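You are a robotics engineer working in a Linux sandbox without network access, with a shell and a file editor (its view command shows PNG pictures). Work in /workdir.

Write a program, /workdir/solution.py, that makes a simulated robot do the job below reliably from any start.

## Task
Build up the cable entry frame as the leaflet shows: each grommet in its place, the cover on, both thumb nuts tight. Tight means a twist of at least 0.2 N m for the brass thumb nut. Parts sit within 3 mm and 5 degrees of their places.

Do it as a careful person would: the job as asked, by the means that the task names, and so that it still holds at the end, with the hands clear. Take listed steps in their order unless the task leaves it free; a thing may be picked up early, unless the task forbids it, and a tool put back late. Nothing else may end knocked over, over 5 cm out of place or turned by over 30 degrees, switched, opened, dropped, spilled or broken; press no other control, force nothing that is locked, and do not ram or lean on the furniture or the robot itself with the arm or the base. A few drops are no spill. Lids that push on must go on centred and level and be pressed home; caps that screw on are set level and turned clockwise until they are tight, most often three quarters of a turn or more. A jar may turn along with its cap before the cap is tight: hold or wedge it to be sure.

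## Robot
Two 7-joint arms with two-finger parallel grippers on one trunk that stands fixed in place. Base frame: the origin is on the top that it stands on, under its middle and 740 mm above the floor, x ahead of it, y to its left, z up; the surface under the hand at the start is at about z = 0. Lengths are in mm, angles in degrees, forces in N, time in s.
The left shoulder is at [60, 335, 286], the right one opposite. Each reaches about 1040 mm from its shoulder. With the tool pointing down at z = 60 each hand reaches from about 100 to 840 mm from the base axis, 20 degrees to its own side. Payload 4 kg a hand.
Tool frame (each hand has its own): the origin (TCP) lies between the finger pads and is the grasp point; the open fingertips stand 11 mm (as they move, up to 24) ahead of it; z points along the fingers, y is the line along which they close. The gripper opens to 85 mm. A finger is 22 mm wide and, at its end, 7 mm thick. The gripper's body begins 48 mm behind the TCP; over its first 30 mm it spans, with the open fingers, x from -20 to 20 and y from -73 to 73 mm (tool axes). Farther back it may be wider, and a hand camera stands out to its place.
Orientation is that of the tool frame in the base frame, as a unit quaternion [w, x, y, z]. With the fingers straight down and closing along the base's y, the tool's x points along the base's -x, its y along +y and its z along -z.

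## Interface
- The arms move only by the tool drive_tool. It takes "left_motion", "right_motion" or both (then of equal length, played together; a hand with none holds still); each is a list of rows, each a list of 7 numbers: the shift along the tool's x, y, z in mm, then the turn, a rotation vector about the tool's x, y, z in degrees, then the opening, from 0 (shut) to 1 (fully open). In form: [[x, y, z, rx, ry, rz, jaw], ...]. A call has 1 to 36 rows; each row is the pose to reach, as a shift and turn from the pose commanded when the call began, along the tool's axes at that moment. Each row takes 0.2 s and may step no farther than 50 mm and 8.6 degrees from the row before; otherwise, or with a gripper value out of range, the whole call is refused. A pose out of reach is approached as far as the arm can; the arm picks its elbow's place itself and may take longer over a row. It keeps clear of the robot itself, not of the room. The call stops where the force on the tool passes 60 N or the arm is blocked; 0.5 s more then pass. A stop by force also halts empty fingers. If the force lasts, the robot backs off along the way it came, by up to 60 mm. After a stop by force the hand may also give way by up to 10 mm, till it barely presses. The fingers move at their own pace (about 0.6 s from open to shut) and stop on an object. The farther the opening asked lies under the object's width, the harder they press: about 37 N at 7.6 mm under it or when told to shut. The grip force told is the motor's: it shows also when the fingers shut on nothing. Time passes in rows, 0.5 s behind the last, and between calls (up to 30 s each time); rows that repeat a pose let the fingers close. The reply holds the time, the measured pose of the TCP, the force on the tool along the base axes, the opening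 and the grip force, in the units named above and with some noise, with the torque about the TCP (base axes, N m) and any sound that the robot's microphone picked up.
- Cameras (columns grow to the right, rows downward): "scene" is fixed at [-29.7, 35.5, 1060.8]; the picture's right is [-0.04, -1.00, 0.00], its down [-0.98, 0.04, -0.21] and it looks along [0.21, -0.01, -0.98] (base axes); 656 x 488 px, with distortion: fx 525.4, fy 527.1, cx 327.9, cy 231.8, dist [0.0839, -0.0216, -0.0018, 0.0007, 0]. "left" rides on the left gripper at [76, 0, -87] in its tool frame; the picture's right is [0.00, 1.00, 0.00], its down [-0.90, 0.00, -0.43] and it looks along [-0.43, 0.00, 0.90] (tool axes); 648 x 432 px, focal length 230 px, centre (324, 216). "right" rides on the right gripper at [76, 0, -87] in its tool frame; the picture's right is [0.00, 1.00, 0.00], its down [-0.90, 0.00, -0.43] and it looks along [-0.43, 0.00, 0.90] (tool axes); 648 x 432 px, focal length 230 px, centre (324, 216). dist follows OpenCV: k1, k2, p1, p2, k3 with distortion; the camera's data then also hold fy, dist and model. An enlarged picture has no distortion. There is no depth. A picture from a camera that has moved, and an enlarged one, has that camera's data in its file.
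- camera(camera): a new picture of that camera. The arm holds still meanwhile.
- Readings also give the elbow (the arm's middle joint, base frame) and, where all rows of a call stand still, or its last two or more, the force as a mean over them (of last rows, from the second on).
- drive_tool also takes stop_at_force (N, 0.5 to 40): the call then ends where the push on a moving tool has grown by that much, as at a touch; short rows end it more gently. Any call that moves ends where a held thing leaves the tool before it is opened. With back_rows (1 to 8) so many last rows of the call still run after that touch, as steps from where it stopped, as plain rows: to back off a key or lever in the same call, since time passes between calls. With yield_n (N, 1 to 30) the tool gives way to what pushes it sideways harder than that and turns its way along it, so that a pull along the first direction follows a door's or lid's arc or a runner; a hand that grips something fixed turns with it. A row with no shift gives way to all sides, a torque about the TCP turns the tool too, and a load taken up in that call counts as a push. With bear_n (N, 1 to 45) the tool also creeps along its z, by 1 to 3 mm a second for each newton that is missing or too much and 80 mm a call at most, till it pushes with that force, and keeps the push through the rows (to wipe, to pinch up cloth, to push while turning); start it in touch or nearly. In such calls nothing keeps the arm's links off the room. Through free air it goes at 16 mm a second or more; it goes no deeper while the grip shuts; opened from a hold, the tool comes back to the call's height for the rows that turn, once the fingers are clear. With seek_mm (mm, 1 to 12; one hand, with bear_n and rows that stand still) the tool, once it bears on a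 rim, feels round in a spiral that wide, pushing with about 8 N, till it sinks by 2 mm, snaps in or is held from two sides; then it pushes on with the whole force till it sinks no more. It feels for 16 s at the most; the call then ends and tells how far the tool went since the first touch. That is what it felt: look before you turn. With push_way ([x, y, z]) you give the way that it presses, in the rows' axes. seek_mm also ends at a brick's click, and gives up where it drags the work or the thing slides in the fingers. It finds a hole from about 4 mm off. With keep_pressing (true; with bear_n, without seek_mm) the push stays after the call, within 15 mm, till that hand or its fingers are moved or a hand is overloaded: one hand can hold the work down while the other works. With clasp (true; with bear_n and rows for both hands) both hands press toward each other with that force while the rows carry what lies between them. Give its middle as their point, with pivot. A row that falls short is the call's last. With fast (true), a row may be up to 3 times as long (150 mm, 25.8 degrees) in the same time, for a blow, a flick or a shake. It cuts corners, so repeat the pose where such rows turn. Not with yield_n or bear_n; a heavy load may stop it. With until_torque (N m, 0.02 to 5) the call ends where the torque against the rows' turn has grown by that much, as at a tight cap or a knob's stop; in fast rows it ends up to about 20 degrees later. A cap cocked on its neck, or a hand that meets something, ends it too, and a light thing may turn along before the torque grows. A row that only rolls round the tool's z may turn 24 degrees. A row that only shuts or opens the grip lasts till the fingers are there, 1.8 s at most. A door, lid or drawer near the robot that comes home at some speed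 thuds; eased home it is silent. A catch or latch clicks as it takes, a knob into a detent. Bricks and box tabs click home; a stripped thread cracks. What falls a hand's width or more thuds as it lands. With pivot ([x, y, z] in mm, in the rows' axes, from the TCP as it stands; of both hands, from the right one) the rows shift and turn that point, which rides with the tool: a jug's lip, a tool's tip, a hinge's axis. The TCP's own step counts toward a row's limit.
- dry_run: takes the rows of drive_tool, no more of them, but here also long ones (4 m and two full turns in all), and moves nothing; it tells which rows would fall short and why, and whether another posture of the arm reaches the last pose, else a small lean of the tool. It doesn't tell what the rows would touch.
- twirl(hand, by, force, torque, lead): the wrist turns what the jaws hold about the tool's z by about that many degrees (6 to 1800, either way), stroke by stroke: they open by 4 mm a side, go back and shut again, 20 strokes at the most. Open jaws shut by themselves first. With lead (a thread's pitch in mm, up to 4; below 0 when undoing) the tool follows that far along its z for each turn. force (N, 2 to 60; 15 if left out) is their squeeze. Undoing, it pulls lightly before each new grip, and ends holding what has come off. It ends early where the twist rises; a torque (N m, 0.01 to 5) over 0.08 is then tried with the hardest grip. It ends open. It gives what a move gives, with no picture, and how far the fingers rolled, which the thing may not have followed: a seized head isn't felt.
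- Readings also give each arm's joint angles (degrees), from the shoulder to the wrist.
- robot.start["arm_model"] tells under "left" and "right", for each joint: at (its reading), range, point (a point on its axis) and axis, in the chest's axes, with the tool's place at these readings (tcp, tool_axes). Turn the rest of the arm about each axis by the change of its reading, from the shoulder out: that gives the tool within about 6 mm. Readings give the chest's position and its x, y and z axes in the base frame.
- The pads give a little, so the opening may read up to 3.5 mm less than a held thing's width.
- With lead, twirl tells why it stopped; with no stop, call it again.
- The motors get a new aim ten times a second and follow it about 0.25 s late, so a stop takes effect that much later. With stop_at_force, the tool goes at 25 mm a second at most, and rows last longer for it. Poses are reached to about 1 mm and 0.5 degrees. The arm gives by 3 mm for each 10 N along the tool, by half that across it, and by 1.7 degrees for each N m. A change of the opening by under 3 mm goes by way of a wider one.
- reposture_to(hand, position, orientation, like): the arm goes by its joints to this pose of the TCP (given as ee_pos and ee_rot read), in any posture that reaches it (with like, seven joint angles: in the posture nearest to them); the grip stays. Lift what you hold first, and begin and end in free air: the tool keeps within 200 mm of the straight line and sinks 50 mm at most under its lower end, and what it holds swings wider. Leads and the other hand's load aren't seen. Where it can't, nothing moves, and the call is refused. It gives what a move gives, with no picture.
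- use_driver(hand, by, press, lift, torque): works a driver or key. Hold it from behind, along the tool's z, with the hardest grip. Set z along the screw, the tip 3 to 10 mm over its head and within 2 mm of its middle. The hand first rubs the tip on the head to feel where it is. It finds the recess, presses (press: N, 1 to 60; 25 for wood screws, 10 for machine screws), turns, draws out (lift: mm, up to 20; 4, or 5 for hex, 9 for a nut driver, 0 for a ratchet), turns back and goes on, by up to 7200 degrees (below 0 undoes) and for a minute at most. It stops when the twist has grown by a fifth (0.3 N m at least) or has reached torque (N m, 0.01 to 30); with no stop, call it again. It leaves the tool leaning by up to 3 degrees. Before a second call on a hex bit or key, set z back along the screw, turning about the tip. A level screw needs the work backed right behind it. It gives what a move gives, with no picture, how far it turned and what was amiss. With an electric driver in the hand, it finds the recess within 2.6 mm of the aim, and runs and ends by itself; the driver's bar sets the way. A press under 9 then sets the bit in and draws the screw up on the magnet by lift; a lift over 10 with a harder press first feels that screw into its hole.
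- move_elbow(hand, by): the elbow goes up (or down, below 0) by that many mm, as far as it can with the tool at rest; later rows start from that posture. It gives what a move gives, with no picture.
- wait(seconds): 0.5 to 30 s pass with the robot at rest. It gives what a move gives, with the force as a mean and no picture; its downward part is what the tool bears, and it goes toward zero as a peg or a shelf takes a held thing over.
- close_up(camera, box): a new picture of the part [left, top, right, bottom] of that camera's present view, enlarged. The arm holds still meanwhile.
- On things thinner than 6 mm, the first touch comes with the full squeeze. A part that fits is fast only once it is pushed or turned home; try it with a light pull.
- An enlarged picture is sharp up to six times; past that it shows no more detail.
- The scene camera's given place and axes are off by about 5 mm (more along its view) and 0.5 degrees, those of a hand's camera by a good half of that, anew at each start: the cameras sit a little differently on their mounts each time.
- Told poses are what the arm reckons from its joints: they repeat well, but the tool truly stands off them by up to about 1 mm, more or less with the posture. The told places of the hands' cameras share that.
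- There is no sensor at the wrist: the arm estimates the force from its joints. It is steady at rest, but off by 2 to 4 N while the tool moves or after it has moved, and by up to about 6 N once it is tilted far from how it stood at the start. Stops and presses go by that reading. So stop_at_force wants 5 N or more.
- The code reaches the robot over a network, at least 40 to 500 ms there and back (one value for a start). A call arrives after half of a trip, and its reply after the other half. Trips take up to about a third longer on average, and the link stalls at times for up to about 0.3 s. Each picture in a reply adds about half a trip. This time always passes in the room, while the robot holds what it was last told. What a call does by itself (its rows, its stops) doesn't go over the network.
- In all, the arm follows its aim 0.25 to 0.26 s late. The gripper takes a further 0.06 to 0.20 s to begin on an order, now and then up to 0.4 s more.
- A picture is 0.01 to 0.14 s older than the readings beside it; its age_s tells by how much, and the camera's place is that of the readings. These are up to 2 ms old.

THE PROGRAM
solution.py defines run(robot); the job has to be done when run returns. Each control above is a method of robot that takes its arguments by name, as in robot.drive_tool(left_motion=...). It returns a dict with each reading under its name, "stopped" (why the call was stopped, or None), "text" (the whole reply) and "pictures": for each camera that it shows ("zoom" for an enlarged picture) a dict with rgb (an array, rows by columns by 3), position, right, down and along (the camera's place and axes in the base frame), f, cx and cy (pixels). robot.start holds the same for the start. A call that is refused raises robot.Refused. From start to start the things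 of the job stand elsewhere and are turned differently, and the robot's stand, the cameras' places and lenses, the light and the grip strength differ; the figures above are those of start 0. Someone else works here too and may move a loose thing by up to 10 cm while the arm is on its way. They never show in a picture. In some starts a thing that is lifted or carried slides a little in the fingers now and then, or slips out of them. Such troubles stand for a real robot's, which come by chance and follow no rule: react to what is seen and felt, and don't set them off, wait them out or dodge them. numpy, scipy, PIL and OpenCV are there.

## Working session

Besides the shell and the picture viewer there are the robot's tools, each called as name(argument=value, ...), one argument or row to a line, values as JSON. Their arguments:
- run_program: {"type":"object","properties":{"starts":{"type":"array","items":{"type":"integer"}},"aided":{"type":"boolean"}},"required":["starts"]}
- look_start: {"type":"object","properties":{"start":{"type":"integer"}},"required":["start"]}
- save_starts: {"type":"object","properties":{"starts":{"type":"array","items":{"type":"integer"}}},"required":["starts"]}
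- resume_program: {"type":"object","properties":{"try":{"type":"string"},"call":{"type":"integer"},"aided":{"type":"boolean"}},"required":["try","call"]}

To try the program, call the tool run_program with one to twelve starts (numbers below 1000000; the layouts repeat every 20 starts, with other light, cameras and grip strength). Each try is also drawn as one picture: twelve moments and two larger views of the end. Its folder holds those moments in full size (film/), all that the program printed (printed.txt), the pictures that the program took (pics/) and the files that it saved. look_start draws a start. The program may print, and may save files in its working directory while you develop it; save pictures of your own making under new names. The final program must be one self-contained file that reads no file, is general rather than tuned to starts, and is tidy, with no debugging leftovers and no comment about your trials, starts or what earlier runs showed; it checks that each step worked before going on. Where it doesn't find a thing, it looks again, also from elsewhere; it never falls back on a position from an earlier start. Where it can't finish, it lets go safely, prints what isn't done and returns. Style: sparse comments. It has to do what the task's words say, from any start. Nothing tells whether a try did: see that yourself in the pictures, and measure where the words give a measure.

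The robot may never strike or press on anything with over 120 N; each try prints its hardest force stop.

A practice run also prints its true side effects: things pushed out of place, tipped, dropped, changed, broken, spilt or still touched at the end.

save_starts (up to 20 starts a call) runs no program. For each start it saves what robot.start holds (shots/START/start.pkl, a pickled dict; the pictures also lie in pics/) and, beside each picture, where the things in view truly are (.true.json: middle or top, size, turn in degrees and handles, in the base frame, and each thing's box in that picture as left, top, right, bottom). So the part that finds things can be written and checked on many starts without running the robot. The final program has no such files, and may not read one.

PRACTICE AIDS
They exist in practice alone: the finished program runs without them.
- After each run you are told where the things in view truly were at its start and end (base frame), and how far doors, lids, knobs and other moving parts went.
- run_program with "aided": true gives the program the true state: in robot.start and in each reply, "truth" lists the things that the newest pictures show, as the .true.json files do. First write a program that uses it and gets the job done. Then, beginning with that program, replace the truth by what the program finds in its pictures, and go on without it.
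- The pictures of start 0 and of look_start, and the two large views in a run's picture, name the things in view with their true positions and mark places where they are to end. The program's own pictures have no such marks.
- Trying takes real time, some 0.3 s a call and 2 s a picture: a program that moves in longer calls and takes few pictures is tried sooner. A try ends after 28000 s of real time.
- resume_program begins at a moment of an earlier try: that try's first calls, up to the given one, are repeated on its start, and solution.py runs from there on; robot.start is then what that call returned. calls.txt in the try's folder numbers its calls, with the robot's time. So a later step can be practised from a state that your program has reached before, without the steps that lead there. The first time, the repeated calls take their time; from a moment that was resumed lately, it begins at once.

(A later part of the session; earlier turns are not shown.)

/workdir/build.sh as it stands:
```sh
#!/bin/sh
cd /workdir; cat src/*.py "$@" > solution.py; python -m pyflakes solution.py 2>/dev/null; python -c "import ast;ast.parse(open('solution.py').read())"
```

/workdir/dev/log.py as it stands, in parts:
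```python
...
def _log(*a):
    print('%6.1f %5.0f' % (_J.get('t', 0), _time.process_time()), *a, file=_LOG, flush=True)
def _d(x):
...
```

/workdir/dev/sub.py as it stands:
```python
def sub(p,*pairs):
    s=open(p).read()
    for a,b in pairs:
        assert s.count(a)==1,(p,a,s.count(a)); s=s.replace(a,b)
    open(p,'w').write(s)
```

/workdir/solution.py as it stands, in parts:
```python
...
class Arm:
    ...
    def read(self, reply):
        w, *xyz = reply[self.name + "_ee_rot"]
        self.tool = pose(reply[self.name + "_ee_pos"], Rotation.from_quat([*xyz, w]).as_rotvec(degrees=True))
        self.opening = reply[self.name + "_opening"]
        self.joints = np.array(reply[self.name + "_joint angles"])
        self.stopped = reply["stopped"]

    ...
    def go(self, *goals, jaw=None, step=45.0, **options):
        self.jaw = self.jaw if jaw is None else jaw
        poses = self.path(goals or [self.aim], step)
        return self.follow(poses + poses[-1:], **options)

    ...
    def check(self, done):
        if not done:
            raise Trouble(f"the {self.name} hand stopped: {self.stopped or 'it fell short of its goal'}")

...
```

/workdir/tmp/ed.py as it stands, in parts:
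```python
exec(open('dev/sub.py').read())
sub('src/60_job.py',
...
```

```bash
cd /workdir && cat src/50_plan*
```

```text
# ---------------------------------------------------------------- planning grasps and ways

HOVER = 45.0
MARGINS = {LEAFLET: 8.0, WALL: 8.0, ARM_BASE: 12.0, TRUNK: 16.0}


@dataclass(eq=False)
class Grasp:
    arm: Arm
    tool: np.ndarray
    width: float
    jaw: float
    direct: bool = False
    pull: np.ndarray = None


def closing_lines(part):
    """The (direction, width, way down, fit to go into the frame) of the ways to close on a part."""
    axes = part.pose[:3, :3].T
    if part.shape is NUT and abs(axes[2, 2]) > 0.7:
        return [(unit(np.cross(axes[2], at(yaw=yaw)[:3, 0])), 25.0, -axes[2] * np.sign(axes[2, 2]), axes[2, 2] > 0)
                for yaw in range(0, 360, 15)]
    if part.shape is NUT:
        across = unit(np.cross(axes[2], UP))
        return [(s * across, 25.0, -unit(np.cross(across, axes[2])), False) for s in (-1, 1)]
    top = np.abs(axes[:, 2]).argmax()
    return [(s * axes[k], 2 * part.shape.high[k], -axes[top] * np.sign(axes[top, 2]), (k, top) == (1, 2))
            for k in range(3) if k != top and part.shape.high[k] < 20 for s in (-1, 1)]


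def grips(part):
    """The (cost, tool pose, width, opening on the way in, direct) of all grips on a part."""
    middle = apply(part.pose, (0, 0, 2.5 * (part.shape is NUT)))
    if part.shape is COVER and tilt_of(part.pose) > 70:
        middle[2] += 7  # Held high, it meets the bench before a finger does when it is tipped over.
    low = max(0, 10 - middle[2] + part.corners[:, 2].min())
    asides = (0, -20, 20, -40, 40, -60, 60) if part.shape is COVER else (0, -5, 5)
    for y, width, down, fits in closing_lines(part):
        along = np.cross(y, down)
        for pitch in (0, 15, -15, 30, -30, 45, -45, 60, -60):
            z = Rotation.from_rotvec(pitch * y, degrees=True).apply(down)
            x = np.cross(y, z)
            # A leaning pad meets a low part with its lower corner.
            centre = middle + 1.5 * low * x[2] * x
            for (depth, shallow), (play, tight), aside in itertools.product(
                    ((5, 0), (2.5, 0.6), (0, 2.5), (-2, 7)), ((14, 0), (9, 1), (5, 3)), asides):
                T = np.eye(4)
                T[:3] = np.c_[x, y, z, centre + aside * along - (tip_depth(width) - depth) * z]
                cost = shallow + tight + abs(pitch) / 10 + 7 * abs(aside) / part.shape.high[0]
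                yield cost, T, width, width + play, fits and not pitch and not aside


def upward_lines(part, tool):
    """The directions of a part that should point up when it is next set down."""
    if part.shape is NUT:
        across = unit(np.cross(UP, part.pose[:3, :3].T @ tool[:3, 1]))
        return [across, -across] if part.pose[2, 2] < -0.7 else [UP]
    if part.shape is COVER and tilt_of(part.pose) > 45:
        return [unit(part.pose[2, :3] + s * 1.1 * UP) for s in (-1, 1)]
    return [UP, -UP]


def raised(part, line):
    """The part's orientation after the least turn that makes this direction of it point up."""
    now = part.pose[:3, :3] @ line
    angle = np.degrees(np.arccos(np.clip(now[2], -1, 1)))
    return pose(turn=angle * unit(np.cross(now, UP))) @ pose(-part.place) @ part.pose


def topples(T):
    return 20 < tilt_of(T) < 70


def lowest_point(tool, opening):
    corners = apply(tool, hand_shape(round(opening)).corners)
    return corners[corners[:, 2] < corners[:, 2].min() + 0.3].mean(axis=0)


def hidden(part, tool, things):
    """Whether the hand's camera fails to see a part from above a grasp."""
    eye = (at(z=HOVER) @ tool @ MOUNT)[:3, 3]
    return any(t.hides(eye, part.place[None])[0] for t in things)


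def lifted(arm, tool, height):
    """A tool pose raised to a height, or as far as the arm can take it."""
    higher = (at(z=rise) @ tool for rise in np.arange(height - tool[2, 3], 0, -10))
    return next((T for T in higher if norm(arm.wrist(T)) < 715 and arm.bend(T) < 110), tool)


class Scene:
    """What is known to stand on the bench, and the grasps and ways that it leaves free."""

    def __init__(self, arms):
        self.arms = arms
        self.body = [Thing(TRUNK, pose())] + [Thing(ARM_BASE, at(*arm.shoulder[:2])) for arm in arms]
        self.frame = self.leaflet = self.bench = None
        self.furniture, self.loose, self.fitted, self.failed = [], [], [], []

    def on_frame(self, seat):
        return seat.to(self.frame.pose @ seat.pose)

    def covered(self):
        return any(seat.shape is COVER for seat in self.fitted)

    def things(self, but=None):
        built = [self.frame, *map(self.on_frame, self.fitted)] if self.frame else []
        return [t for t in (*self.body, *self.furniture, *built, *self.loose) if t is not but]

    def room(self, tool, opening, things, load=None, most=10.0):
        """How far the hand, and a load posed in its frame, keep from the things."""
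        movers = [Thing(hand_shape(round(opening)), tool), Thing(LENS, tool)]
        if min(m.corners[:, 2].min() for m in movers) < 1.5:
            return -1.0
        for mover in movers + ([load.to(tool @ load.pose)] if load else []):
            for thing in things:
                margin = MARGINS.get(thing.shape, 0.0)
                most = min(most, thing.gap(mover, most + margin) - margin)
                if most < 0:
                    return most
        return most

    def allows(self, grasp, part):
        return self.room(grasp.tool, grasp.jaw, self.things(but=part)) > 0

    def strain(self, arm, tool):
        """A cost for how near a pose takes an arm to its limits, or to where it has failed."""
        span, wind, bend = norm(arm.wrist(tool)), abs(arm.wind(tool)), arm.bend(tool)
        if not 245 < span < 730 or wind > 155 or bend > 102 or tool[2, 2] > -0.45:
            return np.inf
        again = sum(a is arm and norm((T - tool)[:3, 3]) < 12 and angle_between(T, tool) < 12
                    for a, T in self.failed)
        stretch = max(0, 290 - span, span - 620) + max(0, wind - 100)
        return stretch / 15 + max(0, 12 - bend, bend - 90) / 3 + 15 * again

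    def seatings(self, arm, load, seat, opening):
        """The tool poses that put a load into its seat, the easiest first."""
        target = self.on_frame(seat).pose
        flip = pose(turn=(0, 180, 0)) if load.pose[2, 2] > 0 and load.shape is not NUT else pose()
        yaws = range(0, 360, 10 if load.shape is NUT else 180)
        tools = [target @ at(yaw=yaw) @ flip @ inv(load.pose) for yaw in yaws]
        tools = [T for T in tools if np.isfinite(self.strain(arm, T))]
        tools.sort(key=lambda T: abs(arm.wind(T) - NUT_START * (load.shape is NUT)) + 10 * self.strain(arm, T))
        around = self.body + self.furniture
        return [T for T in tools[:2] if tilt_of(T) < 12 and self.room(T, opening, around, most=1) > 0]

    def grasp(self, part, seat, active, direct, near=False, most=np.inf, things=None):
        """The best (cost, grasp) on a part, if under most; one that is not direct needs a place to set it down."""
        things = [t for t in things or self.things(but=part) if t.gap(part, 330) < 330]
        options = []
        for cost, tool, width, jaw, fits in grips(part):
            if (fits or not direct) and cost < most:
                cost += 0 if direct or self.rights(part, tool) else 25
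                for arm in self.arms:
                    change = angle_between(arm.aim, tool) if arm is active else 200
                    extra = min(change, 20) / 3 + change / 100 if near else change / 100
                    options.append((cost + extra + self.strain(arm, tool), Grasp(arm, tool, width, jaw, direct)))
        best, rooms = (most, None), {}
        for cost, g in sorted(options, key=lambda o: o[0]):
            if cost >= best[0]:
                break
            if id(g.tool) not in rooms:
                rooms[id(g.tool)] = min(self.room(g.tool, opening, things) for opening in (g.jaw, g.width))
            cost += max(0, 7 - rooms[id(g.tool)]) ** 2 / 5
            if rooms[id(g.tool)] > 1 and cost < best[0]:
                cost += 5 * hidden(part, g.tool, things)
                if direct:
                    tools = self.seatings(g.arm, part.to(inv(g.tool) @ part.pose), seat, g.width)
                    cost += min((self.strain(g.arm, T) for T in tools), default=np.inf) / 2
                best = min(best, (cost, g), key=lambda b: b[0])
        return best

    def drag(self, part, seat):
        """The best (cost, grasp) by which shut fingertips on a part's top can pull it to where it can be taken."""
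        things, best = self.things(but=part), (np.inf, None)
        top = part.place + resting(part.shape, part.pose) * UP
        bench = ndimage.binary_fill_holes(self.bench).astype(np.uint8)
        for length, way in itertools.product((30, 55, 90), range(0, 360, 30)):
            pull = length * at(yaw=way)[:3, 0]
            stops = [pose(share * pull) for share in np.linspace(0, 1, 5)]
            moved = [part.to(at(z=2) @ stop @ part.pose) for stop in stops[1:]]
            if min(t.gap(m) for t in things for m in moved) < -1.5:
                continue
            found = (best[0], None)
            for arm, (lean, out), yaw in itertools.product(self.arms, ((0, 0), (0, 5), (0, 10), (15, 4), (30, 4)),
                                                           range(0, 360, 90)):
                tool = at(yaw=way) @ pose(turn=(0, lean, 0)) @ at(yaw=yaw) @ DOWN
                tool[:3, 3] = top + out * unit(pull) - lowest_point(tool, 0)
                cost = 60 + (length + lean + out) / 10 + max(self.strain(arm, stop @ tool) for stop in stops)
                cost += 5 * (cost < found[0] and hidden(part, tool, things))
                if cost < found[0] and all(self.room(stop @ tool, 0, things) > 1.5 for stop in stops):
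                    found = cost, Grasp(arm, tool, 0, 0, pull=pull)
            if found[1] and sample(bench, ((top + pull + 20 * unit(pull))[:2] - CORNER) / 2):
                best = found if self.grasp(moved[-1], seat, None, False, things=things, most=33)[1] else best
        return best

    @staticmethod
    def rights(part, tool):
        """The orientations to which this grip can turn the part on its way to standing upright."""
        turns = [raised(part, line) for line in upward_lines(part, tool)]
        return [T for T in turns if (T @ inv(part.pose) @ tool)[2, 2] < -0.6]

    def set_downs(self, arm, load, seat):
        """Tool poses that put a load on a free part of the bench from where it can be taken again."""
        part = load.to(arm.tool @ load.pose)
        turns = self.rights(part, arm.tool) or [pose(-part.place) @ part.pose]
        free = 2 * ndimage.distance_transform_edt(self.bench).astype(np.float32)
        cells = np.argwhere(free[::12, ::12] > 28) * 12
        places = CORNER + 2 * cells[:, ::-1]
        costs = (norm(places - part.place[:2]) + norm(places - self.frame.place[:2])) / 8
        costs += np.maximum(0, 190 - places[:, 0]) / 2 - np.minimum(free[tuple(cells.T)], 55)
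        things, awkward = self.things(), []
        for place in places[np.argsort(costs)[:120]]:
            options = [at(*place, resting(part.shape, turn), yaw) @ turn for turn in turns for yaw in range(0, 360, 20)]
            options = [T for T in options if self.strain(arm, T @ inv(load.pose)) < 3
                       and sample(free, (part.to(T).corners[:, :2] - CORNER) / 2).min() > 12]
            options.sort(key=lambda T: self.strain(arm, T @ inv(load.pose)) + angle_between(part.pose, T) / 100)
            for T in options[:5]:
                tool, upright = T @ inv(load.pose), tilt_of(T) < 20 and (T[2, 2] > 0 or part.shape is not NUT)
                tool[2, 3] += np.clip(3 - lowest_point(tool, arm.opening + 9)[2], 0, 10)
                if min(t.gap(part.to(T)) for t in things) <= 20 or self.room(tool, arm.opening + 9, things) < 10:
                    continue
                most = 6 if upright else 14
                if topples(T) or len(awkward) > 60 or self.grasp(part.to(T), seat, arm, upright, most=most)[1]:
                    yield tool
                    break
                awkward.append(tool)
        yield from awkward

    def ways(self, arm, goal, opening, load):
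        """Lists of poses that lead up, across and down to a goal, the best first."""
        here, things, rated = arm.aim, self.things(), []
        low = max(here[2, 3], goal[2, 3])
        middle = (here[:3, 3] + goal[:3, 3]) / 2
        for height, detour in itertools.product([low] + [z for z in (100, 150, 200, 260, 330) if z > low + 10],
                                                (None, 330, 260, 400)):
            ends = [lifted(arm, T, height) for T in (here, goal)]
            if detour:
                winds = [arm.wind(T) for T in ends]
                via = np.r_[detour, middle[1], height]
                ends.insert(1, hand_pose(via, arm.easy_yaw(via) + np.mean(winds)))
            length = 2 * height + sum(norm((a - b)[:3, 3]) for a, b in zip(ends, ends[1:])) + 60 * bool(detour)
            rated.append((length, ends))
        queue = [(length, k, False, ends) for k, (length, ends) in enumerate(rated)]
        heapq.heapify(queue)
        while queue:
            cost, k, checked, ends = heapq.heappop(queue)
            if checked:
                yield ends + [goal]
                continue
            room = 20.0
            for T in arm.path(ends[1:], 20, start=ends[0]):
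                room = self.room(T, opening, things, load, room) if room > 0.5 else room
            if room > 0.5:
                heapq.heappush(queue, (cost + (20 - room) ** 2 * 2, k, True, ends))
```

```bash
cd /workdir && cat src/60_job*
```

```text
# ---------------------------------------------------------------- the job

STRIPS = ((300, 450, 150), (370, 400, 100), (240, 440, 130))
NUT_LANDING = 5.7
TIGHT = 0.2


def name_of(part):
    return part.kind + " grommet" * (part.shape is GROMMET)


def sits_in(part, seat):
    """Whether a grommet or the cover is in its seat, or a nut on its stud."""
    off = inv(seat.pose) @ part.pose
    if part.shape is NUT:
        return norm(off[:2, 3]) < 3 and off[2, 3] < NUT_LANDING + 4 and off[2, 2] > 0.95
    return norm(off[:2, 3]) < 2 and off[2, 3] < 3.5 and np.abs(off.diagonal()).min() > 0.996


class Job:
    def __init__(self, robot):
        self.robot = robot
        self.arms = [Arm(robot, "left"), Arm(robot, "right")]
        self.scene = Scene(self.arms)
        self.active = self.load = self.source = None
        self.steps, self.doubts, self.sightings, self.astray = [], [], [], set()
        self.width, self.viewpoint, self.unsure = 0.0, 0, True

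    # ------------------------------------------------------------ moving about

    def travel(self, arm, goal, jaw=None, then=None):
        """Takes a hand to a pose by a free way, if there is one and it can go on from there."""
        if self.active and self.active is not arm:
            self.park(self.active)
        self.active = arm
        if arm.flipped() and not self.load:
            arm.unwind()
        for _ in range(2):
            for way in itertools.islice(self.scene.ways(arm, goal, max(arm.opening, jaw or 0), self.load), 5):
                if arm.reaches(way if then is None else way + [then]):
                    arm.check(arm.go(*way, jaw=jaw, step=30 if self.load else 45))
                    return True
            if not arm.unwind():
                break
        return False

    def park(self, arm):
        arm.unwind()
        places = [(x, arm.side * y, 330) for x, y in ((300, 520), (350, 450))]
        if not any(self.travel(arm, hand_pose(place, arm.side * 90), 85) for place in places):
            raise Trouble(f"the {arm.name} hand finds no way to its rest")
        self.active = None

    def regard(self, points, stands, margin=10.0):
        """Pictures of the points, each from the next of the tool poses that an arm can take."""
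        for stand in stands:
            for arm in sorted(self.arms, key=lambda a: self.scene.strain(a, stand) + (a is not self.active)):
                if np.isfinite(self.scene.strain(arm, stand)) and self.travel(arm, stand, 85):
                    yield arm.look(points, margin)
                    break

    # ------------------------------------------------------------ looking round

    def calibrate(self, arm):
        found = []
        for x in (300, 360, 240):
            self.travel(arm, hand_pose((x, arm.side * 450, 330), arm.side * 90))
            views = []
            for jaw in (34, 85):
                arm.go(jaw=jaw)
                views.insert(0, arm.look(apply(arm.tool, pads_shape(arm.opening).corners), 3))
            found.append(find_mount(views))
            if found[-1][0] > 0.7:
                break
        support, mount = best_of(found)
        arm.mount = mount if support > 0.5 else arm.mount

    def survey(self):
        """Looks over the whole bench and takes stock of all that lies on it."""
        scene, views = self.scene, []
        x, outer, inner = STRIPS[self.viewpoint % len(STRIPS)]
        first, second = sorted(self.arms, key=lambda a: a is not self.active)
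        for arm, y in ((first, inner), (first, outer), (second, outer), (second, inner)):
            if self.travel(arm, hand_pose((x, arm.side * y, 330), arm.side * 90), 85):
                views += [arm.look(grid(165, 170, step=165) + (middle, arm.side * y, 0), 2) for middle in (165, 475)]
        bench = bare_bench(views) if views else np.zeros(1, bool)
        if not bench.any():
            raise Trouble("the bench is not seen")
        far, field = cells_of(bench)[:, 0].max() - 35, edge_field(views, 9)
        scene.frame = scene.frame or next(iter(find_frame(views, field)), None)
        scene.leaflet = next(iter(find_leaflet(views, far)), scene.leaflet)
        if not scene.frame or not scene.leaflet:
            self.viewpoint += 1
            raise Trouble("the frame or the leaflet is not seen")
        scene.bench, scene.loose = bench, []
        scene.furniture = [scene.leaflet, Thing(WALL, at(max(far, scene.leaflet.corners[:, 0].max())))]
        scene.furniture += find_trays(views, field, scene.things())
        if not scene.covered():
            scene.loose += sorted(find_covers(views, field, scene.things()), key=self.distrust)[:1]
        scene.loose += find_parts(views, bench, scene.things())

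    def frame_views(self, height):
        """Pictures of the frame from the side that should bear the mark."""
        frame = self.scene.frame
        stands = [hand_pose(apply(frame.pose, (0, -ahead * height, height)), yaw_of(frame.pose) + 90 + turn)
                  for ahead, turn in ((0.22, 0), (0.22, 30), (0.22, -30), (0.03, 0), (0.03, 40), (0.03, -40))]
        corners = [(x, -10, z) for x in (-88, 88) for z in (20, 107)]
        return itertools.islice(self.regard(apply(frame.pose, corners), stands, height / 8), 2)

    def find_mark(self):
        for _ in range(2):
            for view in self.frame_views(160):
                support, frame = best_of(refine([view], FRAME, self.scene.frame.pose @ at(x), (2, 2, 1, 0.2, 0.2, 1),
                                                reaches=(3, 2, 1.2, 0.7, 0.5)) for x in (0, -4, 4, -8, 8))
                if support > 0.45:
                    self.scene.frame = frame
                if shows_mark(view, self.scene.frame):
                    return
            self.scene.frame.pose = self.scene.frame.pose @ at(yaw=180)
        raise Trouble("the orange mark is not seen on the frame")

    def distrust(self, part):
        doubts = sum(part.kind == kind and norm(part.place - place) < 15 for kind, place in self.doubts)
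        return 30 * doubts + 400 * max(0, 0.55 - part.support)

    def missing(self):
        """The kinds of which fewer parts are surely seen than are still needed."""
        seen = Counter(part.kind for part in self.scene.loose if self.distrust(part) < 10)
        return Counter(seat.kind for seat in self.open_seats()) - seen

    def search_frame(self):
        """Looks in the frame and on it for parts that are missing or have slipped from the fingers."""
        scene, kinds = self.scene, self.missing() | Counter(self.astray)
        for view in self.frame_views(240):
            self.measure_frame(view, [])
            seats = [scene.on_frame(seat) for seat in self.open_seats()]
            scene.loose += find_strays(view, scene.frame, seats, kinds, scene.things())
            kinds = self.missing()
            if not kinds:
                break

    def read_leaflet(self):
        leaflet = self.scene.leaflet
        stands = [hand_pose(apply(leaflet.pose, (x, y, 330)), yaw)
                  for x, y in ((-30, -270), (-30, -220), (40, -250)) for yaw in (90, -90)]
        for view in self.regard(apply(leaflet.pose @ SHEET, grid(85, 55, step=5) + DRAWN_CELLS.mean(axis=0)), stands):
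            rows = read_drawing(view, leaflet)
            if rows:
                return rows
        raise Trouble("the leaflet cannot be read")

    def prepare(self):
        self.find_mark()
        self.sightings = [self.scene.frame.pose]
        rows = self.read_leaflet()
        print("The leaflet shows, from the mark on: bottom row", *rows[0], "- top row", *rows[1])
        self.steps = [[Thing(GROMMET, at((c - 2) * PITCH, 0, FLOOR + (r + 0.5) * ROW), kind)
                       for c, kind in enumerate(row)] for r, row in enumerate(rows)]
        self.steps.append([Thing(COVER, at(z=POST_TOP + 6.5), "cover")])
        self.steps.append([Thing(NUT, at(x, 0, POST_TOP + 20.5), "nut") for x in (-STUD_X, STUD_X)])

    # ------------------------------------------------------------ taking a part

    def plan(self, part, seat, near=False):
        direct = self.scene.grasp(part, seat, self.active, True, near)
        if direct[0] < 12:
            return direct
        cost, grasp = self.scene.grasp(part, seat, self.active, False, near)
        best = min(direct, (cost + 12, grasp), key=lambda p: p[0])
        return best if best[1] or part.place[2] > FLOOR else self.scene.drag(part, seat)

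    def choose(self):
        """The part to take next and its seat: first what lies on the frame, then sure parts that are easy to take."""
        scene, seats = self.scene, self.next_seats()
        strays = [(seat not in seats, norm(scene.on_frame(seat).place - part.place), part, seat)
                  for part in scene.loose if part.place[2] > FLOOR
                  for seat in self.open_seats() if seat.kind == part.kind]
        if strays:
            return min(strays, key=lambda s: s[:2])[2:]
        options = [(self.distrust(part) + norm(part.place - self.active.aim[:3, 3]) / 300, part, seat)
                   for seat in seats for part in scene.loose if part.kind == seat.kind]
        if not options or min(self.distrust(o[1]) for o in options) > 10 and self.viewpoint < len(STRIPS):
            self.viewpoint += 1
            raise Trouble("nothing is seen of: " + ", ".join(map(name_of, seats)))
        best = (np.inf, None, None)
        for cost, part, seat in sorted(options, key=lambda o: o[0]):
            if cost + 2 < best[0]:
                best = min(best, (cost + self.plan(part, seat)[0], part, seat), key=lambda b: b[0])
        if best[1] is None:
            self.viewpoint += 1
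            raise Trouble("there is no room to take: " + ", ".join(map(name_of, seats)))
        return best[1:]

    def look_again(self, arm, part):
        def likely(fits):
            return [f for f in fits if f[1] and view.shows(f[1], others) and self.scene.frame.gap(f[1]) > -3.5]

        view, others = arm.look(part.corners, 16), self.scene.things(but=part)
        if not view.shows(part, others):
            return
        ground, found = floor_under(part.place, others), []
        floor = max(ground, part.corners[:, 2].min())
        ways_to_lie = [(level, (0,)) for level in (ground, floor, ground + 7, ground + 14)] + [(floor, (12, 24))]
        for k, (level, leans) in enumerate(ways_to_lie):
            support, seen = recognise(view, part.shape, part.place, level, others, leans)
            found += likely([(support - 0.01 * k, seen)])
            if best_of(found)[0] > 0.78:
                break
        else:
            starts = search(view, part.shape, [part.pose], grid(6, 6, 9), 0.8, view.screens(others, part.corners))
            found += likely(weigh(*refine([view], part.shape, T, (3, 3, 2, 4, 4, 8), others), ground) for T in starts)
        support, seen = best_of(found)
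        if support < 0.56:
            self.doubts.append((part.kind, part.place))
            raise Trouble(f"the {name_of(part)} is not where it was seen")
        part.pose, part.support = seen.pose, 1.0
        for tray in others:
            if tray.shape is TRAY and tray.gap(part) < 12:
                support, seen = refine([view], TRAY, tray.pose, (2, 2, 0.3, 0.1, 0.1, 0.5), [part], (3, 2, 1.2, 0.7))
                tray.pose = seen.pose if support > 0.4 else tray.pose

    def close_in(self, part, seat):
        """Brings a hand over a part and returns the grasp that suits it as seen from there."""
        looks = 0
        for _ in range(12):
            grasp = self.plan(part, seat, looks > 0)[1]
            if not grasp:
                break
            arm, above = grasp.arm, at(z=HOVER) @ grasp.tool
            off = inv(arm.aim) @ above
            if looks and arm is self.active and norm(off[:3, 3]) < 12 and norm(turn_of(off)) < 20:
                if arm.reaches([above, grasp.tool]):
                    return grasp
            elif self.travel(arm, above, grasp.jaw, grasp.tool):
                before, looks = part.place, looks + 1
                self.look_again(arm, part)
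                # Views that keep disagreeing a little must not send the hands to and fro for ever.
                grasp.tool = pose(part.place - before) @ grasp.tool
                if looks > 3 and norm(part.place - before) < 6 and self.scene.allows(grasp, part):
                    return grasp
                continue
            self.scene.failed.append((arm, grasp.tool))
        self.doubts.append((part.kind, part.place))
        raise Trouble(f"no hand gets at the {name_of(part)}")

    def holds(self):
        return self.load is not None and self.width - 4.5 < self.active.opening < self.width + 3

    def held(self):
        return self.load.to(self.active.tool @ self.load.pose)

    def take(self, grasp, part):
        arm = grasp.arm
        arm.check(arm.go(at(z=HOVER - 10) @ grasp.tool, jaw=grasp.jaw))
        if not arm.go(grasp.tool, stop_at_force=10):
            self.scene.failed.append((arm, grasp.tool))
            arm.check(False)
        arm.go(jaw=grasp.width - 9)
        self.load, self.width, self.source = part.to(inv(arm.tool) @ part.pose), grasp.width, arm.tool
        if not self.holds():
            raise Trouble(f"the fingers missed the {name_of(part)}")
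        self.scene.loose.remove(part)
        self.astray.add(part.kind)
        rise = max(HOVER, POST_TOP + 25 - part.place[2]) if part.gap(self.scene.frame) < 3 else HOVER
        arm.check(arm.go(at(z=rise) @ arm.aim, step=20))

    def drag_out(self, grasp):
        arm = grasp.arm
        arm.check(arm.go(at(z=15) @ grasp.tool, jaw=0))
        arm.go(at(z=-4) @ grasp.tool, stop_at_force=6)
        arm.go(pose(grasp.pull) @ arm.aim, step=3, bear_n=8, push_way=(-arm.aim[2, :3]).tolist())
        arm.check(arm.go(at(z=HOVER) @ arm.tool))
        self.unsure = True

    def measure_load(self, view):
        held = self.load.to(view.tool @ self.load.pose)
        support, seen = in_hand(view, held)
        if not self.holds():
            raise Trouble(f"the {name_of(held)} is no longer held")
        if support > 0.35:
            self.load = held.to(inv(view.tool) @ seen.pose)

    def release(self, rise=HOVER):
        arm, self.load = self.active, None
        arm.go(jaw=min(85, arm.opening + 9))
        back = arm.aim @ at(z=-15)
        arm.check(arm.go(back, lifted(arm, back, back[2, 3] + rise - 15), step=30))

    def put_down(self):
        """Sets the load on a free spot, upright if the grip allows, so that it can be taken anew."""
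        arm, seat = self.active, next(s for s in self.open_seats() if s.shape is self.load.shape)
        self.measure_load(arm.look(self.held().corners, 14))
        for tool in itertools.chain(itertools.islice(self.scene.set_downs(arm, self.load, seat), 10), [self.source]):
            if self.travel(arm, at(z=25) @ tool, then=tool):
                arm.go(at(z=-4) @ tool, stop_at_force=8)
                if self.holds() and arm.tool[2, 3] - tool[2, 3] > 3:
                    self.measure_load(arm.look(self.held().corners, 14))
                    if self.held().corners[:, 2].min() > 4:
                        continue
                self.scene.loose.append(self.held())
                self.astray.discard(self.load.kind)
                self.unsure |= topples(self.held().pose)
                return self.release()
        raise Trouble(f"there is no free spot for the {name_of(self.load)}")

    # ------------------------------------------------------------ fitting a part

    def measure_frame(self, view, screens):
        """Places the frame as this picture shows it, near where it has mostly been seen."""
        scene, usual = self.scene, np.median(self.sightings, axis=0)
        scene.frame = Thing(FRAME, pose(usual[:3, 3], turn_of(usual)))
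        screens = screens + [scene.on_frame(seat) for seat in scene.fitted if seat.shape is not COVER]
        shape, along = (COVERED_FRAME, (0,)) if scene.covered() else (FRAME, (0, -3, 3))
        weight, found = 0.003 * min(10, len(self.sightings)), []
        for x, y in [(x, 0) for x in along] + [(0, -2), (0, 2)]:
            support, seen = refine([view], shape, scene.frame.pose @ at(x, y), (1.2, 1.2, 0.6, 0.1, 0.1, 0.15), screens)
            found.append((support - 0.04 * abs(y) - weight * norm(seen.place - scene.frame.place) ** 2, seen))
        support, seen = best_of(found)
        if support > 0.4:
            scene.frame = scene.frame.to(seen.pose)
            self.sightings.append(seen.pose)

    def insert(self, seat):
        """Lowers the load into its seat; tells whether it got there."""
        arm, scene, shape = self.active, self.scene, seat.shape
        entry = (POST_TOP if shape is GROMMET else STUD_TOP) + shape.high[2] - seat.place[2]
        landing = NUT_LANDING if shape is NUT else 0.0
        aside = 30 * scene.frame.pose[:3, 1] * (shape is COVER)
        for push in (12, 18, 25):
            tools = scene.seatings(arm, self.load, seat, self.width)
            if not any(self.travel(arm, pose(aside + (entry + 25) * UP) @ T, then=T) for T in tools):
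                scene.failed += [(arm, T) for T in tools]
                return False
            near = apply(scene.frame.pose, grid(30, 10, 20, 10) + (seat.place[0], 0, seat.place[2] + entry - 20))
            view = arm.look(np.r_[self.held().corners, near], 6)
            self.measure_load(view)
            self.measure_frame(view, [self.load.to(view.tool @ self.load.pose)])
            tools = scene.seatings(arm, self.load, seat, self.width)
            tools = [T for T in tools if angle_between(arm.aim, T) < 25]
            if not tools:
                return False
            arm.check(arm.go(at(z=entry + 12) @ tools[0], step=30, stop_at_force=10))
            arm.check(arm.settle(at(z=entry + 3) @ tools[0], 0.8 if shape is GROMMET else 0.4, stop_at_force=10))
            arm.go(at(z=landing - 3) @ tools[0], stop_at_force=8 if shape is NUT else push)
            arm.check(self.holds())
            short = self.held().place[2] - scene.on_frame(seat).place[2] - landing
            if short < 2.5 and self.start_thread() if shape is NUT else short < 2.2:
                return True
            arm.check(arm.go(at(z=tools[0][2, 3] + entry + 15 - arm.aim[2, 3]) @ arm.aim, step=20))
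        return False

    def start_thread(self):
        """Turns the held nut onto its stud and tries it with a light pull."""
        arm = self.active
        centre, start = self.held().place, arm.tool
        turns = np.linspace(0, 2 * NUT_START, 33)
        arm.follow([at(*centre - (1.2 + turn / 360) * UP, -turn) @ pose(-centre) @ start for turn in turns])
        low = arm.tool
        arm.go(at(z=5) @ low)
        arm.check(self.holds())
        return arm.tool[2, 3] - low[2, 3] < 2.5

    def stroke_start(self, arm, seat):
        place = self.scene.on_frame(seat).place + (tip_depth(25) - 3.5) * UP
        return hand_pose(place, arm.easy_yaw(place) + NUT_START)

    def reach_for_nut(self, nut, seat):
        """Brings open fingers round a nut that already sits on its stud."""
        for arm in sorted(self.arms, key=lambda a: self.scene.strain(a, self.stroke_start(a, seat))):
            if self.travel(arm, at(z=HOVER) @ self.stroke_start(arm, seat), 40, self.stroke_start(arm, seat)):
                self.measure_frame(arm.look(nut.corners, 40), [nut])
                return arm.check(arm.go(self.stroke_start(arm, seat), stop_at_force=10))
        raise Trouble("no hand gets at the nut on its stud")

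    def tighten(self, seat):
        """Runs the nut down till it has twice both stopped a stroke and stood up to a slow twist."""
        arm, self.load, proofs = self.active, None, 0
        for _ in range(30):
            arm.go(jaw=36)
            arm.check(arm.roll(arm.wind(arm.aim) - NUT_START, arm.aim))
            arm.check(arm.settle(self.stroke_start(arm, seat), 0.6))
            arm.go(jaw=0)
            if arm.opening < 20:
                raise Trouble("the nut is not on its stud")
            if not arm.roll(2 * NUT_START, at(z=-0.8) @ arm.aim, until_torque=TIGHT):
                proofs += arm.resists(1.1 * TIGHT)
            if proofs == 2:
                return
        raise Trouble("the nut does not come tight")

    def check_seat(self, seat):
        scene = self.scene
        target = scene.on_frame(seat)
        view = self.active.look(np.r_[target.corners, target.corners + 20 * UP], 14)
        self.measure_frame(view, [target])
        support, seen = over_seat(view, scene.on_frame(seat), scene.things())
        if support < 0.5 or seen.place[2] - scene.on_frame(seat).place[2] > 3.5:
            raise Trouble(f"the {name_of(seat)} is not seen in its seat")

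    def fit_next(self):
        part, seat = self.choose()
        if seat in self.next_seats() and sits_in(part, self.scene.on_frame(seat)):
            if seat.shape is NUT:
                self.reach_for_nut(part, seat)
            self.scene.loose.remove(part)
        else:
            grasp = self.close_in(part, seat)
            if grasp.pull is not None:
                return self.drag_out(grasp)
            self.take(grasp, part)
            if not grasp.direct or seat not in self.next_seats():
                return self.put_down()
            if not self.insert(seat):
                raise Trouble(f"the {name_of(seat)} does not go into its seat")
        if seat.shape is NUT:
            self.tighten(seat)
        if seat.shape is NUT or self.load:
            self.release(max(HOVER, STUD_TOP - seat.place[2] + 10))
            self.check_seat(seat)
        self.scene.fitted.append(seat)
        self.astray.discard(seat.kind)

    # ------------------------------------------------------------ the whole of it

    def clear_hand(self):
        if self.holds():
            self.put_down()
        elif self.active and self.active.tool[2, 3] < 250:
            self.release(HOVER + 20)
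        self.load = None

    def open_seats(self):
        return [seat for step in self.steps for seat in step if seat not in self.scene.fitted]

    def next_seats(self):
        """The open seats of the first step that is not complete."""
        left = self.open_seats()
        return [seat for step in self.steps if left[0] in step for seat in step if seat in left]

    def work(self):
        for arm in self.arms:
            self.calibrate(arm)
        setbacks = 0
        for _ in range(60):
            try:
                if self.unsure:
                    self.clear_hand()
                    self.survey()
                    if self.missing() or self.astray:
                        self.search_frame()
                    self.unsure = False
                if not self.steps:
                    self.prepare()
                if not self.open_seats():
                    return
                self.fit_next()
            except (Trouble, self.robot.Refused) as trouble:
                print("Looking again:", trouble)
                self.unsure, setbacks = True, setbacks + 1
                if setbacks > 15:
                    return

    def finish(self):
        try:
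            self.clear_hand()
            if self.active:
                self.park(self.active)
        except (Trouble, self.robot.Refused) as trouble:
            print("The hands are not clear:", trouble)
        missing = [name_of(seat) for seat in self.open_seats()]
        if not self.steps:
            print("Not done: nothing is fitted.")
        elif missing:
            print("Not done, still to be fitted:", ", ".join(missing))
        else:
            print("Done: all grommets are in place, the cover is on and both nuts are tight.")


def run(robot):
    job = Job(robot)
    try:
        job.work()
    except (Trouble, robot.Refused) as trouble:
        print("Giving up:", trouble)
    job.finish()
```

```bash
cd /workdir && sed -n 330,500p runs/031_start153/calls.txt | awk '{printf "%s:%s:%s  ", $1,$2,$4} END {print ""}'; cat runs/031_start153/printed.txt; ls runs/031_start153/pics | wc -l; cat dev/log.py; cat tmp/L
```

```text
330:628.8:drive_tool  331:629.1:dry_run  332:630.9:drive_tool  333:631.1:close_up  334:631.5:close_up  335:631.8:dry_run  336:634.7:drive_tool  337:635.0:close_up  338:635.3:close_up  339:661.3:dry_run  340:664.5:drive_tool  341:664.8:dry_run  342:668.5:drive_tool  343:669.8:drive_tool  344:670.0:dry_run  345:673.8:drive_tool  346:674.0:close_up  347:674.4:close_up  348:674.8:dry_run  349:677.8:drive_tool  350:678.0:close_up  351:678.4:close_up  352:678.8:dry_run  353:680.7:drive_tool  354:681.0:dry_run  355:682.7:drive_tool  356:682.9:close_up  357:683.3:close_up  358:683.6:dry_run  359:686.6:drive_tool  360:686.9:close_up  361:687.3:close_up  362:713.3:dry_run  363:716.6:drive_tool  364:716.9:dry_run  365:720.6:drive_tool  366:721.5:drive_tool  367:721.8:dry_run  368:725.5:drive_tool  369:725.8:close_up  370:726.1:close_up  371:726.5:dry_run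  372:729.3:drive_tool  373:729.6:close_up  374:730.0:close_up  375:730.3:dry_run  376:732.1:drive_tool  377:732.4:dry_run  378:734.1:drive_tool  379:734.4:close_up  380:734.7:close_up  381:735.0:dry_run  382:738.0:drive_tool  383:738.2:close_up  384:738.6:close_up  385:763.8:dry_run  386:767.2:drive_tool  387:767.5:dry_run  388:771.8:drive_tool  389:772.9:drive_tool  390:773.1:dry_run  391:776.7:drive_tool  392:777.0:close_up  393:777.4:close_up  394:777.7:dry_run  395:781.3:drive_tool  396:781.5:close_up  397:781.9:close_up  398:782.2:dry_run  399:784.0:drive_tool  400:784.3:dry_run  401:786.0:drive_tool  402:786.3:close_up  403:786.6:close_up  404:787.0:dry_run  405:789.9:drive_tool  406:790.2:close_up  407:790.5:close_up  408:817.6:dry_run  409:820.9:drive_tool  410:821.2:dry_run  411:824.8:drive_tool  412:825.7:drive_tool  413:825.9:dry_run  414:829.7:drive_tool  415:829.9:close_up  416:830.2:close_up  417:830.6:dry_run  418:833.3:drive_tool  419:833.5:close_up  420:833.9:close_up  421:834.2:dry_run  422:836.0:drive_tool  423:836.3:dry_run  424:838.3:drive_tool  425:838.5:close_up  426:838.9:close_up  427:839.2:dry_run  428:842.1:drive_tool  429:842.4:close_up  430:842.8:close_up  431:866.5:dry_run  432:869.8:drive_tool  433:870.1:dry_run  434:873.6:drive_tool  435:874.7:drive_tool  436:874.9:dry_run  437:879.1:drive_tool  438:879.3:close_up  439:879.6:close_up  440:880.1:dry_run  441:882.9:drive_tool  442:883.2:close_up  443:883.6:close_up  444:884.0:dry_run  445:885.8:drive_tool  446:886.0:dry_run  447:887.8:drive_tool  448:888.0:close_up  449:888.4:close_up  450:888.7:dry_run  451:891.7:drive_tool  452:892.0:close_up  453:892.4:close_up  454:917.3:dry_run  455:920.7:drive_tool  456:920.9:dry_run  457:924.5:drive_tool  458:925.5:drive_tool  459:925.7:dry_run  460:929.5:drive_tool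  461:929.7:close_up  462:930.0:close_up  463:930.4:dry_run  464:933.1:drive_tool  465:933.3:close_up  466:933.9:close_up  467:934.3:dry_run  468:936.0:drive_tool  469:936.3:dry_run  470:938.0:drive_tool  471:938.3:close_up  472:938.8:close_up  473:939.2:dry_run  474:942.1:drive_tool  475:942.4:close_up  476:942.7:close_up  477:965.5:dry_run  478:968.9:drive_tool  479:969.1:dry_run  480:973.5:drive_tool  481:975.2:drive_tool  482:975.4:dry_run  483:979.1:drive_tool  484:979.4:close_up  485:979.7:close_up  486:980.1:dry_run  487:982.9:drive_tool  488:983.2:close_up  489:983.6:close_up  490:984.0:dry_run  491:985.7:drive_tool  492:986.0:dry_run  493:988.0:drive_tool  494:988.3:close_up  495:988.7:close_up  496:989.0:dry_run  497:992.0:drive_tool  498:992.2:close_up  499:992.7:close_up  500:1017.9:dry_run  
The leaflet shows, from the mark on: bottom row grey blue black grey red - top row green red grey blue black
Looking again: the nut is not where it was seen
Looking again: the left hand stopped: it fell short of its goal
Looking again: the left hand stopped: it fell short of its goal
Looking again: the left hand stopped: it fell short of its goal
Looking again: the left hand stopped: it fell short of its goal
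Looking again: the left hand stopped: it fell short of its goal
Looking again: the left hand stopped: it fell short of its goal
Looking again: the left hand stopped: it fell short of its goal
Looking again: the left hand stopped: it fell short of its goal
Looking again: the left hand stopped: it fell short of its goal
Looking again: the left hand stopped: it fell short of its goal
Looking again: the left hand stopped: it fell short of its goal
Looking again: the left hand stopped: it fell short of its goal
Looking again: the left hand stopped: it fell short of its goal
Looking again: the left hand stopped: it fell short of its goal
Looking again: the left hand stopped: it fell short of its goal
Not done, still to be fitted: nut
348

import pickle as _pk, time as _time, traceback as _tb
np.set_printoptions(precision=1, suppress=True, linewidth=250)
_LOG = open('log.txt', 'w'); _META = []; _J = {}
def _log(*a):
    print('%6.1f %5.0f' % (_J.get('t', 0), _time.process_time()), *a, file=_LOG, flush=True)
def _d(x):
    if isinstance(x, Thing): return f'<{x.kind} {x.place} yaw{yaw_of(x.pose):.1f} z{np.round(x.pose[2, :3], 2).tolist()} s{x.support:.2f}>'
    if isinstance(x, Grasp): return f'<grasp {x.arm.name} {_d(x.tool)} w{x.width:.0f} j{x.jaw:.0f} direct={x.direct}>'
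    if isinstance(x, Arm): return x.name
    if isinstance(x, View): return f'view{x.number}'
    if isinstance(x, np.ndarray) and x.shape == (4, 4): return f'[{x[:3, 3]} h{heading(x):.1f} {lean_of(x)[:2]}]'
    if isinstance(x, (tuple, list)): return '(' + ', '.join(map(_d, x)) + ')'
    if isinstance(x, float): return '%.2f' % x
    return str(x)[:80]
def _wrap(owner, name, before=False, after=None):
    f = getattr(owner, name) if owner else globals()[name]
    def g(*a, **k):
        if before: _log('>', name, _d(list(a[1:] if owner else a)))
        r = f(*a, **k)
        if after: _log('  =', name, after(r, *a))
        return r
    setattr(owner, name, g) if owner else globals().__setitem__(name, g)
def _read(self, reply, f=Arm.read):
    f(self, reply); self.reply = reply; _J['t'] = reply['time_s']
Arm.read = _read
def _look(self, *a, f=Arm.look, **k):
    v = f(self, *a, **k); v.number = len(_META)
    job = _J['job']
    _META.append(dict(png=cv2.imencode('.png', v.rgb)[1], f=v.f, cx=v.centre[0] + .5, cy=v.centre[1] + .5, tool=v.tool, mount=v.mount, opening=v.opening, arm=self.name,
                      load=None if job.load is None else (job.load.kind, job.load.pose), frame=job.scene.frame and job.scene.frame.pose, fitted=[(s.kind, s.pose) for s in job.scene.fitted]))
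    _pk.dump(_META[-1], open(f'v{v.number:03d}.pk', 'wb')); _META[-1] = None
    _log('  look', v.number, self.name, 'f%.0f' % v.f)
    return v
Arm.look = _look
_wrap(Arm, 'follow', after=lambda r, a, poses: f"{a.name} {len(poses)} {_d(a.tool)} err{a.tool[:3, 3] - poses[-1][:3, 3]} F{a.reply[a.name + '_force']} Tz{a.reply[a.name + '_torque'][2]} o{a.opening} g{a.reply[a.name + '_grasp_force']} q{np.round(a.joints).astype(int).tolist()} {'' if r else 'FAILED'} {(a.stopped or '')[:90]} {a.reply.get('sound', '')}")
def _reaches(self, goals, f=Arm.reaches):
    dry = self.robot.dry_run; texts = []
    class R:
        Refused = self.robot.Refused
        def dry_run(_, **k):
            try: r = dry(**k)
            except Exception as e: texts.append('REFUSED ' + str(e)); raise
            texts.append(r['text']); return r
    robot, self.robot = self.robot, R()
    try: r = f(self, goals)
    finally: self.robot = robot
    if not r: _log('  UNREACHED', self.name, _d(goals), texts)
    return r
Arm.reaches = _reaches
for _n in ('take', 'insert', 'put_down', 'tighten', 'survey', 'park', 'release', 'clear_hand', 'search_frame', 'reach_for_nut', 'drag_out'): _wrap(Job, _n, True)
_wrap(Job, 'survey', after=lambda r, j: '\n      '.join(map(_d, [j.scene.frame, *j.scene.furniture, *j.scene.loose])))
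_wrap(Job, 'choose', after=lambda r, *a: _d(r))
_wrap(Job, 'plan', after=lambda r, *a: _d(r))
_wrap(Job, 'insert', after=lambda r, *a: r)
_wrap(Job, 'start_thread', after=lambda r, *a: r)
_wrap(Job, 'tighten', after=lambda r, *a: r)
_wrap(Arm, 'resists', after=lambda r, a, t: f'{r} {(a.stopped or "")[:100]}')
_wrap(None, 'over_seat', after=lambda r, v, s, *a: '%.2f h %.2f %s' % (r[0], r[1].place[2] - s.place[2], _d(s)))
_wrap(None, 'find_strays', after=lambda r, *a: _d(r) + str(dict(a[3])))
def _unwind(self, f=Arm.unwind):
    q = self.joints; r = f(self)
    if q is not self.joints: _log('  UNWIND', self.name, q, '->', self.joints, r, _d(self.tool))
    return r
Arm.unwind = _unwind
_wrap(Job, 'look_again', after=lambda r, j, a, p: _d(p))
_wrap(Job, 'measure_load', after=lambda r, j, v: f'{j.load.place} lean {np.round(j.load.pose[:2, 2] * 57.3, 1)}')
_wrap(Job, 'measure_frame', after=lambda r, j, *a: _d(j.scene.frame))
_wrap(None, 'in_hand', after=lambda r, *a: '%.2f' % r[0])
_wrap(None, 'find_mount', after=lambda r, *a: '%.2f' % r[0])
_wrap(None, 'shows_mark', after=lambda r, *a: r)
def _refine(views, shape, *a, f=refine, **k):
    r = f(views, shape, *a, **k)
    if shape is FRAME and r[0] > 0.3: _log('    frame fit %.2f' % r[0], _d(r[1]))
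    return r
refine = _refine
def _recognise(view, *a, f=recognise, **k):
    r = f(view, *a, **k)
    if view.tool[2, 3] < 235 or r[0] > 0.5 and view.tool[2, 3] < 250: _log('    recognise', _d(r))
    return r
recognise = _recognise
def _init(self, robot, f=Job.__init__):
    f(self, robot); _J['job'] = self
Job.__init__ = _init
_print = print
def print(*a, **k):
    _print(*a, **k)
    if 'file' not in k: _log('PRINT', *a)
_run = run
def run(robot):
    _run(robot)
    job = _J['job']
    if DEV_FINAL and job.steps:
        try:
            next(job.frame_views(200)); job.park(job.active)
        except Exception as e: _print('DEV final look failed', repr(e))
    _print('t %.0f cpu %.0f looks %d mem %d' % (_J['t'], _time.process_time(), len(_META), __import__('resource').getrusage(0).ru_maxrss // 1024))
DEV_FINAL = True
#!/bin/sh
# usage: L run t0 t1 [a|s]
awk -v a=$2 -v b=$3 -v all=$4 '/^ +</{if(on&&all=="s")print;next} {on=($1>=a&&$1<=b)} on&&/UNREACHED/{n++; if(n<3){i=index($0,"would fall"); print $1,"UNREACHED",$4,substr($0,i+17,110)}; next} on{n=0} on&&!/frame fit|measure_frame/&&(all=="a"||!(/= follow/&&!/FAILED/)&&!/in_hand|= plan| look [0-9]/)' /workdir/runs/$1/log.txt | sed 's/  */ /g' | cut -c1-${W:-200}
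```

```bash
cd /workdir && cp -r src bak/src_031 && cp solution.py bak/final_031.py && python3 - <<'E'
exec(open('dev/sub.py').read())
import glob
job=glob.glob('src/60_job*')[0]
sub(job,("""                    arm.check(arm.go(*way, jaw=jaw, step=30 if self.load else 45))
                    return True
""","""                    if arm.go(*way, jaw=jaw, step=30 if self.load else 45):
                        return True
                    self.scene.failed.append((arm, goal if then is None else then))
                    arm.check(False)
"""))
E
cat >> dev/log.py <<'E'
def _after(self, reply, goal, f=Arm.after):
    r = f(self, reply, goal)
    if not r and not self.stopped: _log('  SHORT', self.name, 'lag %.1f' % self.lag, _d(goal), _d(self.tool), repr(reply['text'][:900]))
    return r
Arm.after = _after
E
./build.sh dev/log.py && wc -l solution.py
```

```text
1816 solution.py
```

run_program(
  starts=[153,151],
)

```text
start 153: the program ran to its end; ended at 978 s after 472 calls; force stops 0; side effects: none; picture: runs/032_start153/film.png
truly, at the start (base frame, mm): grey grommet middle [370.0, -117.0, 16.0], turned -1.0 degrees; blue grommet middle [202.0, 103.0, 12.0], turned 63.0 degrees; black grommet middle [385.0, 261.0, 12.0], turned -110.0 degrees; grey grommet middle [249.0, 300.0, 16.0], turned -161.0 degrees; red grommet middle [200.0, 36.0, 12.0], turned -132.0 degrees; green grommet middle [140.0, 99.0, 12.0], turned -150.0 degrees; red grommet middle [466.0, 303.0, 12.0], turned -122.0 degrees; grey grommet middle [398.0, 147.0, 12.0], turned 66.0 degrees; blue grommet middle [253.0, 153.0, 12.0], turned -40.0 degrees; black grommet middle [161.0, -163.0, 12.0], turned 104.0 degrees; frame cover middle [427.0, 451.0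, 7.0], turned 117.0 degrees; brass thumb nut middle [369.0, 71.0, 8.0], turned -99.0 degrees; brass thumb nut middle [440.0, -5.0, 8.0], turned 147.0 degrees; leaflet middle [585.0, 8.0, 133.0], turned -89.0 degrees; white parts tray middle [324.0, -159.0, 6.0], turned -85.0 degrees; white parts tray middle [215.0, 349.0, 6.0], turned -92.0 degrees
truly, at the end (base frame, mm): grey grommet middle [310.0, 64.0, 44.0], turned -90.0 degrees; blue grommet middle [310.0, 116.0, 44.0], turned 90.0 degrees; black grommet middle [310.0, 90.0, 44.0], turned -90.0 degrees; grey grommet middle [310.0, 90.0, 67.0], turned -90.0 degrees; red grommet middle [310.0, 38.0, 44.0], turned -90.0 degrees; green grommet middle [310.0, 142.0, 67.0], turned -90.0 degrees; red grommet middle [310.0, 116.0, 67.0], turned -90.0 degrees; grey grommet middle [310.0, 142.0, 44.0], turned 90.0 degrees; blue grommet middle [310.0, 64.0, 67.0], turned -90.0 degrees; black grommet middle [310.0, 38.0, 67.0], turned 90.0 degrees; frame cover middle [310.0, 89.0, 85.0], turned 90.0 degrees; brass thumb nut middle [310.0, 165.0, 99.0], turned -29.0 degrees; brass thumb nut middle [310.0, 15.0, 99.0], turned 134.0 degrees; white parts tray middle [215.0, 349.0, 6.0], turned -92.0 degrees; clear cover middle [340.0, -840.0, 23.0], turned -90.0 degrees; notebook middle [605.0, 510.0, 7.0], turned 6.0 degrees
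The leaflet shows, from the mark on: bottom row grey blue black grey red - top row green red grey blue black
Looking again: the red grommet is not where it was seen
Done: all grommets are in place, the cover is on and both nuts are tight.
t 978 cpu 124 looks 65 mem 330

start 151: the program ran to its end; ended at 979 s after 488 calls; force stops 0; side effects: none; picture: runs/032_start151/film.png
truly, at the start (base frame, mm): grey grommet middle [221.0, -95.0, 12.0], turned -69.0 degrees; blue grommet middle [200.0, 386.0, 12.0], turned -131.0 degrees; black grommet middle [116.0, 245.0, 12.0], turned 48.0 degrees; grey grommet middle [381.0, 136.0, 12.0], turned 32.0 degrees; red grommet middle [353.0, -72.0, 16.0], turned 27.0 degrees; green grommet middle [444.0, 279.0, 12.0], turned -34.0 degrees; red grommet middle [220.0, 187.0, 12.0], turned 52.0 degrees; grey grommet middle [381.0, 199.0, 12.0], turned -142.0 degrees; blue grommet middle [177.0, 265.0, 12.0], turned 56.0 degrees; black grommet middle [405.0, 66.0, 12.0], turned 95.0 degrees; frame cover middle [288.0, 579.0, 7.0], turned -158.0 degrees; brass thumb nut middle [426.0, 157.0, 8.0], turned -91.0 degrees; brass thumb nut middle [187.0, 135.0, 8.0], turned 47.0 degrees; leaflet middle [586.0, 61.0, 133.0], turned -94.0 degrees; white parts tray middle [350.0, -71.0, 6.0], turned -77.0 degrees; white parts tray middle [310.0, 425.0, 6.0], turned -90.0 degrees
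truly, at the end (base frame, mm): grey grommet middle [310.0, 190.0, 67.0], turned -90.0 degrees; blue grommet middle [310.0, 216.0, 44.0], turned -90.0 degrees; black grommet middle [310.0, 138.0, 67.0], turned -90.0 degrees; grey grommet middle [310.0, 242.0, 44.0], turned 90.0 degrees; red grommet middle [310.0, 216.0, 67.0], turned 90.0 degrees; green grommet middle [310.0, 242.0, 67.0], turned -90.0 degrees; red grommet middle [310.0, 138.0, 44.0], turned 90.0 degrees; grey grommet middle [310.0, 164.0, 44.0], turned -90.0 degrees; blue grommet middle [310.0, 164.0, 67.0], turned 90.0 degrees; black grommet middle [310.0, 190.0, 44.0], turned 90.0 degrees; frame cover middle [311.0, 190.0, 85.0], turned 90.0 degrees; brass thumb nut middle [310.0, 265.0, 99.0], turned 90.0 degrees; brass thumb nut middle [310.0, 115.0, 99.0], turned 94.0 degrees; white parts tray middle [310.0, 425.0, 6.0], turned -90.0 degrees; clear cover middle [340.0, -740.0, 23.0], turned -90.0 degrees
The leaflet shows, from the mark on: bottom row grey blue black grey red - top row green red grey blue black
Looking again: the grey grommet is not where it was seen
Done: all grommets are in place, the cover is on and both nuts are tight.
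t 978 cpu 129 looks 69 mem 323
```

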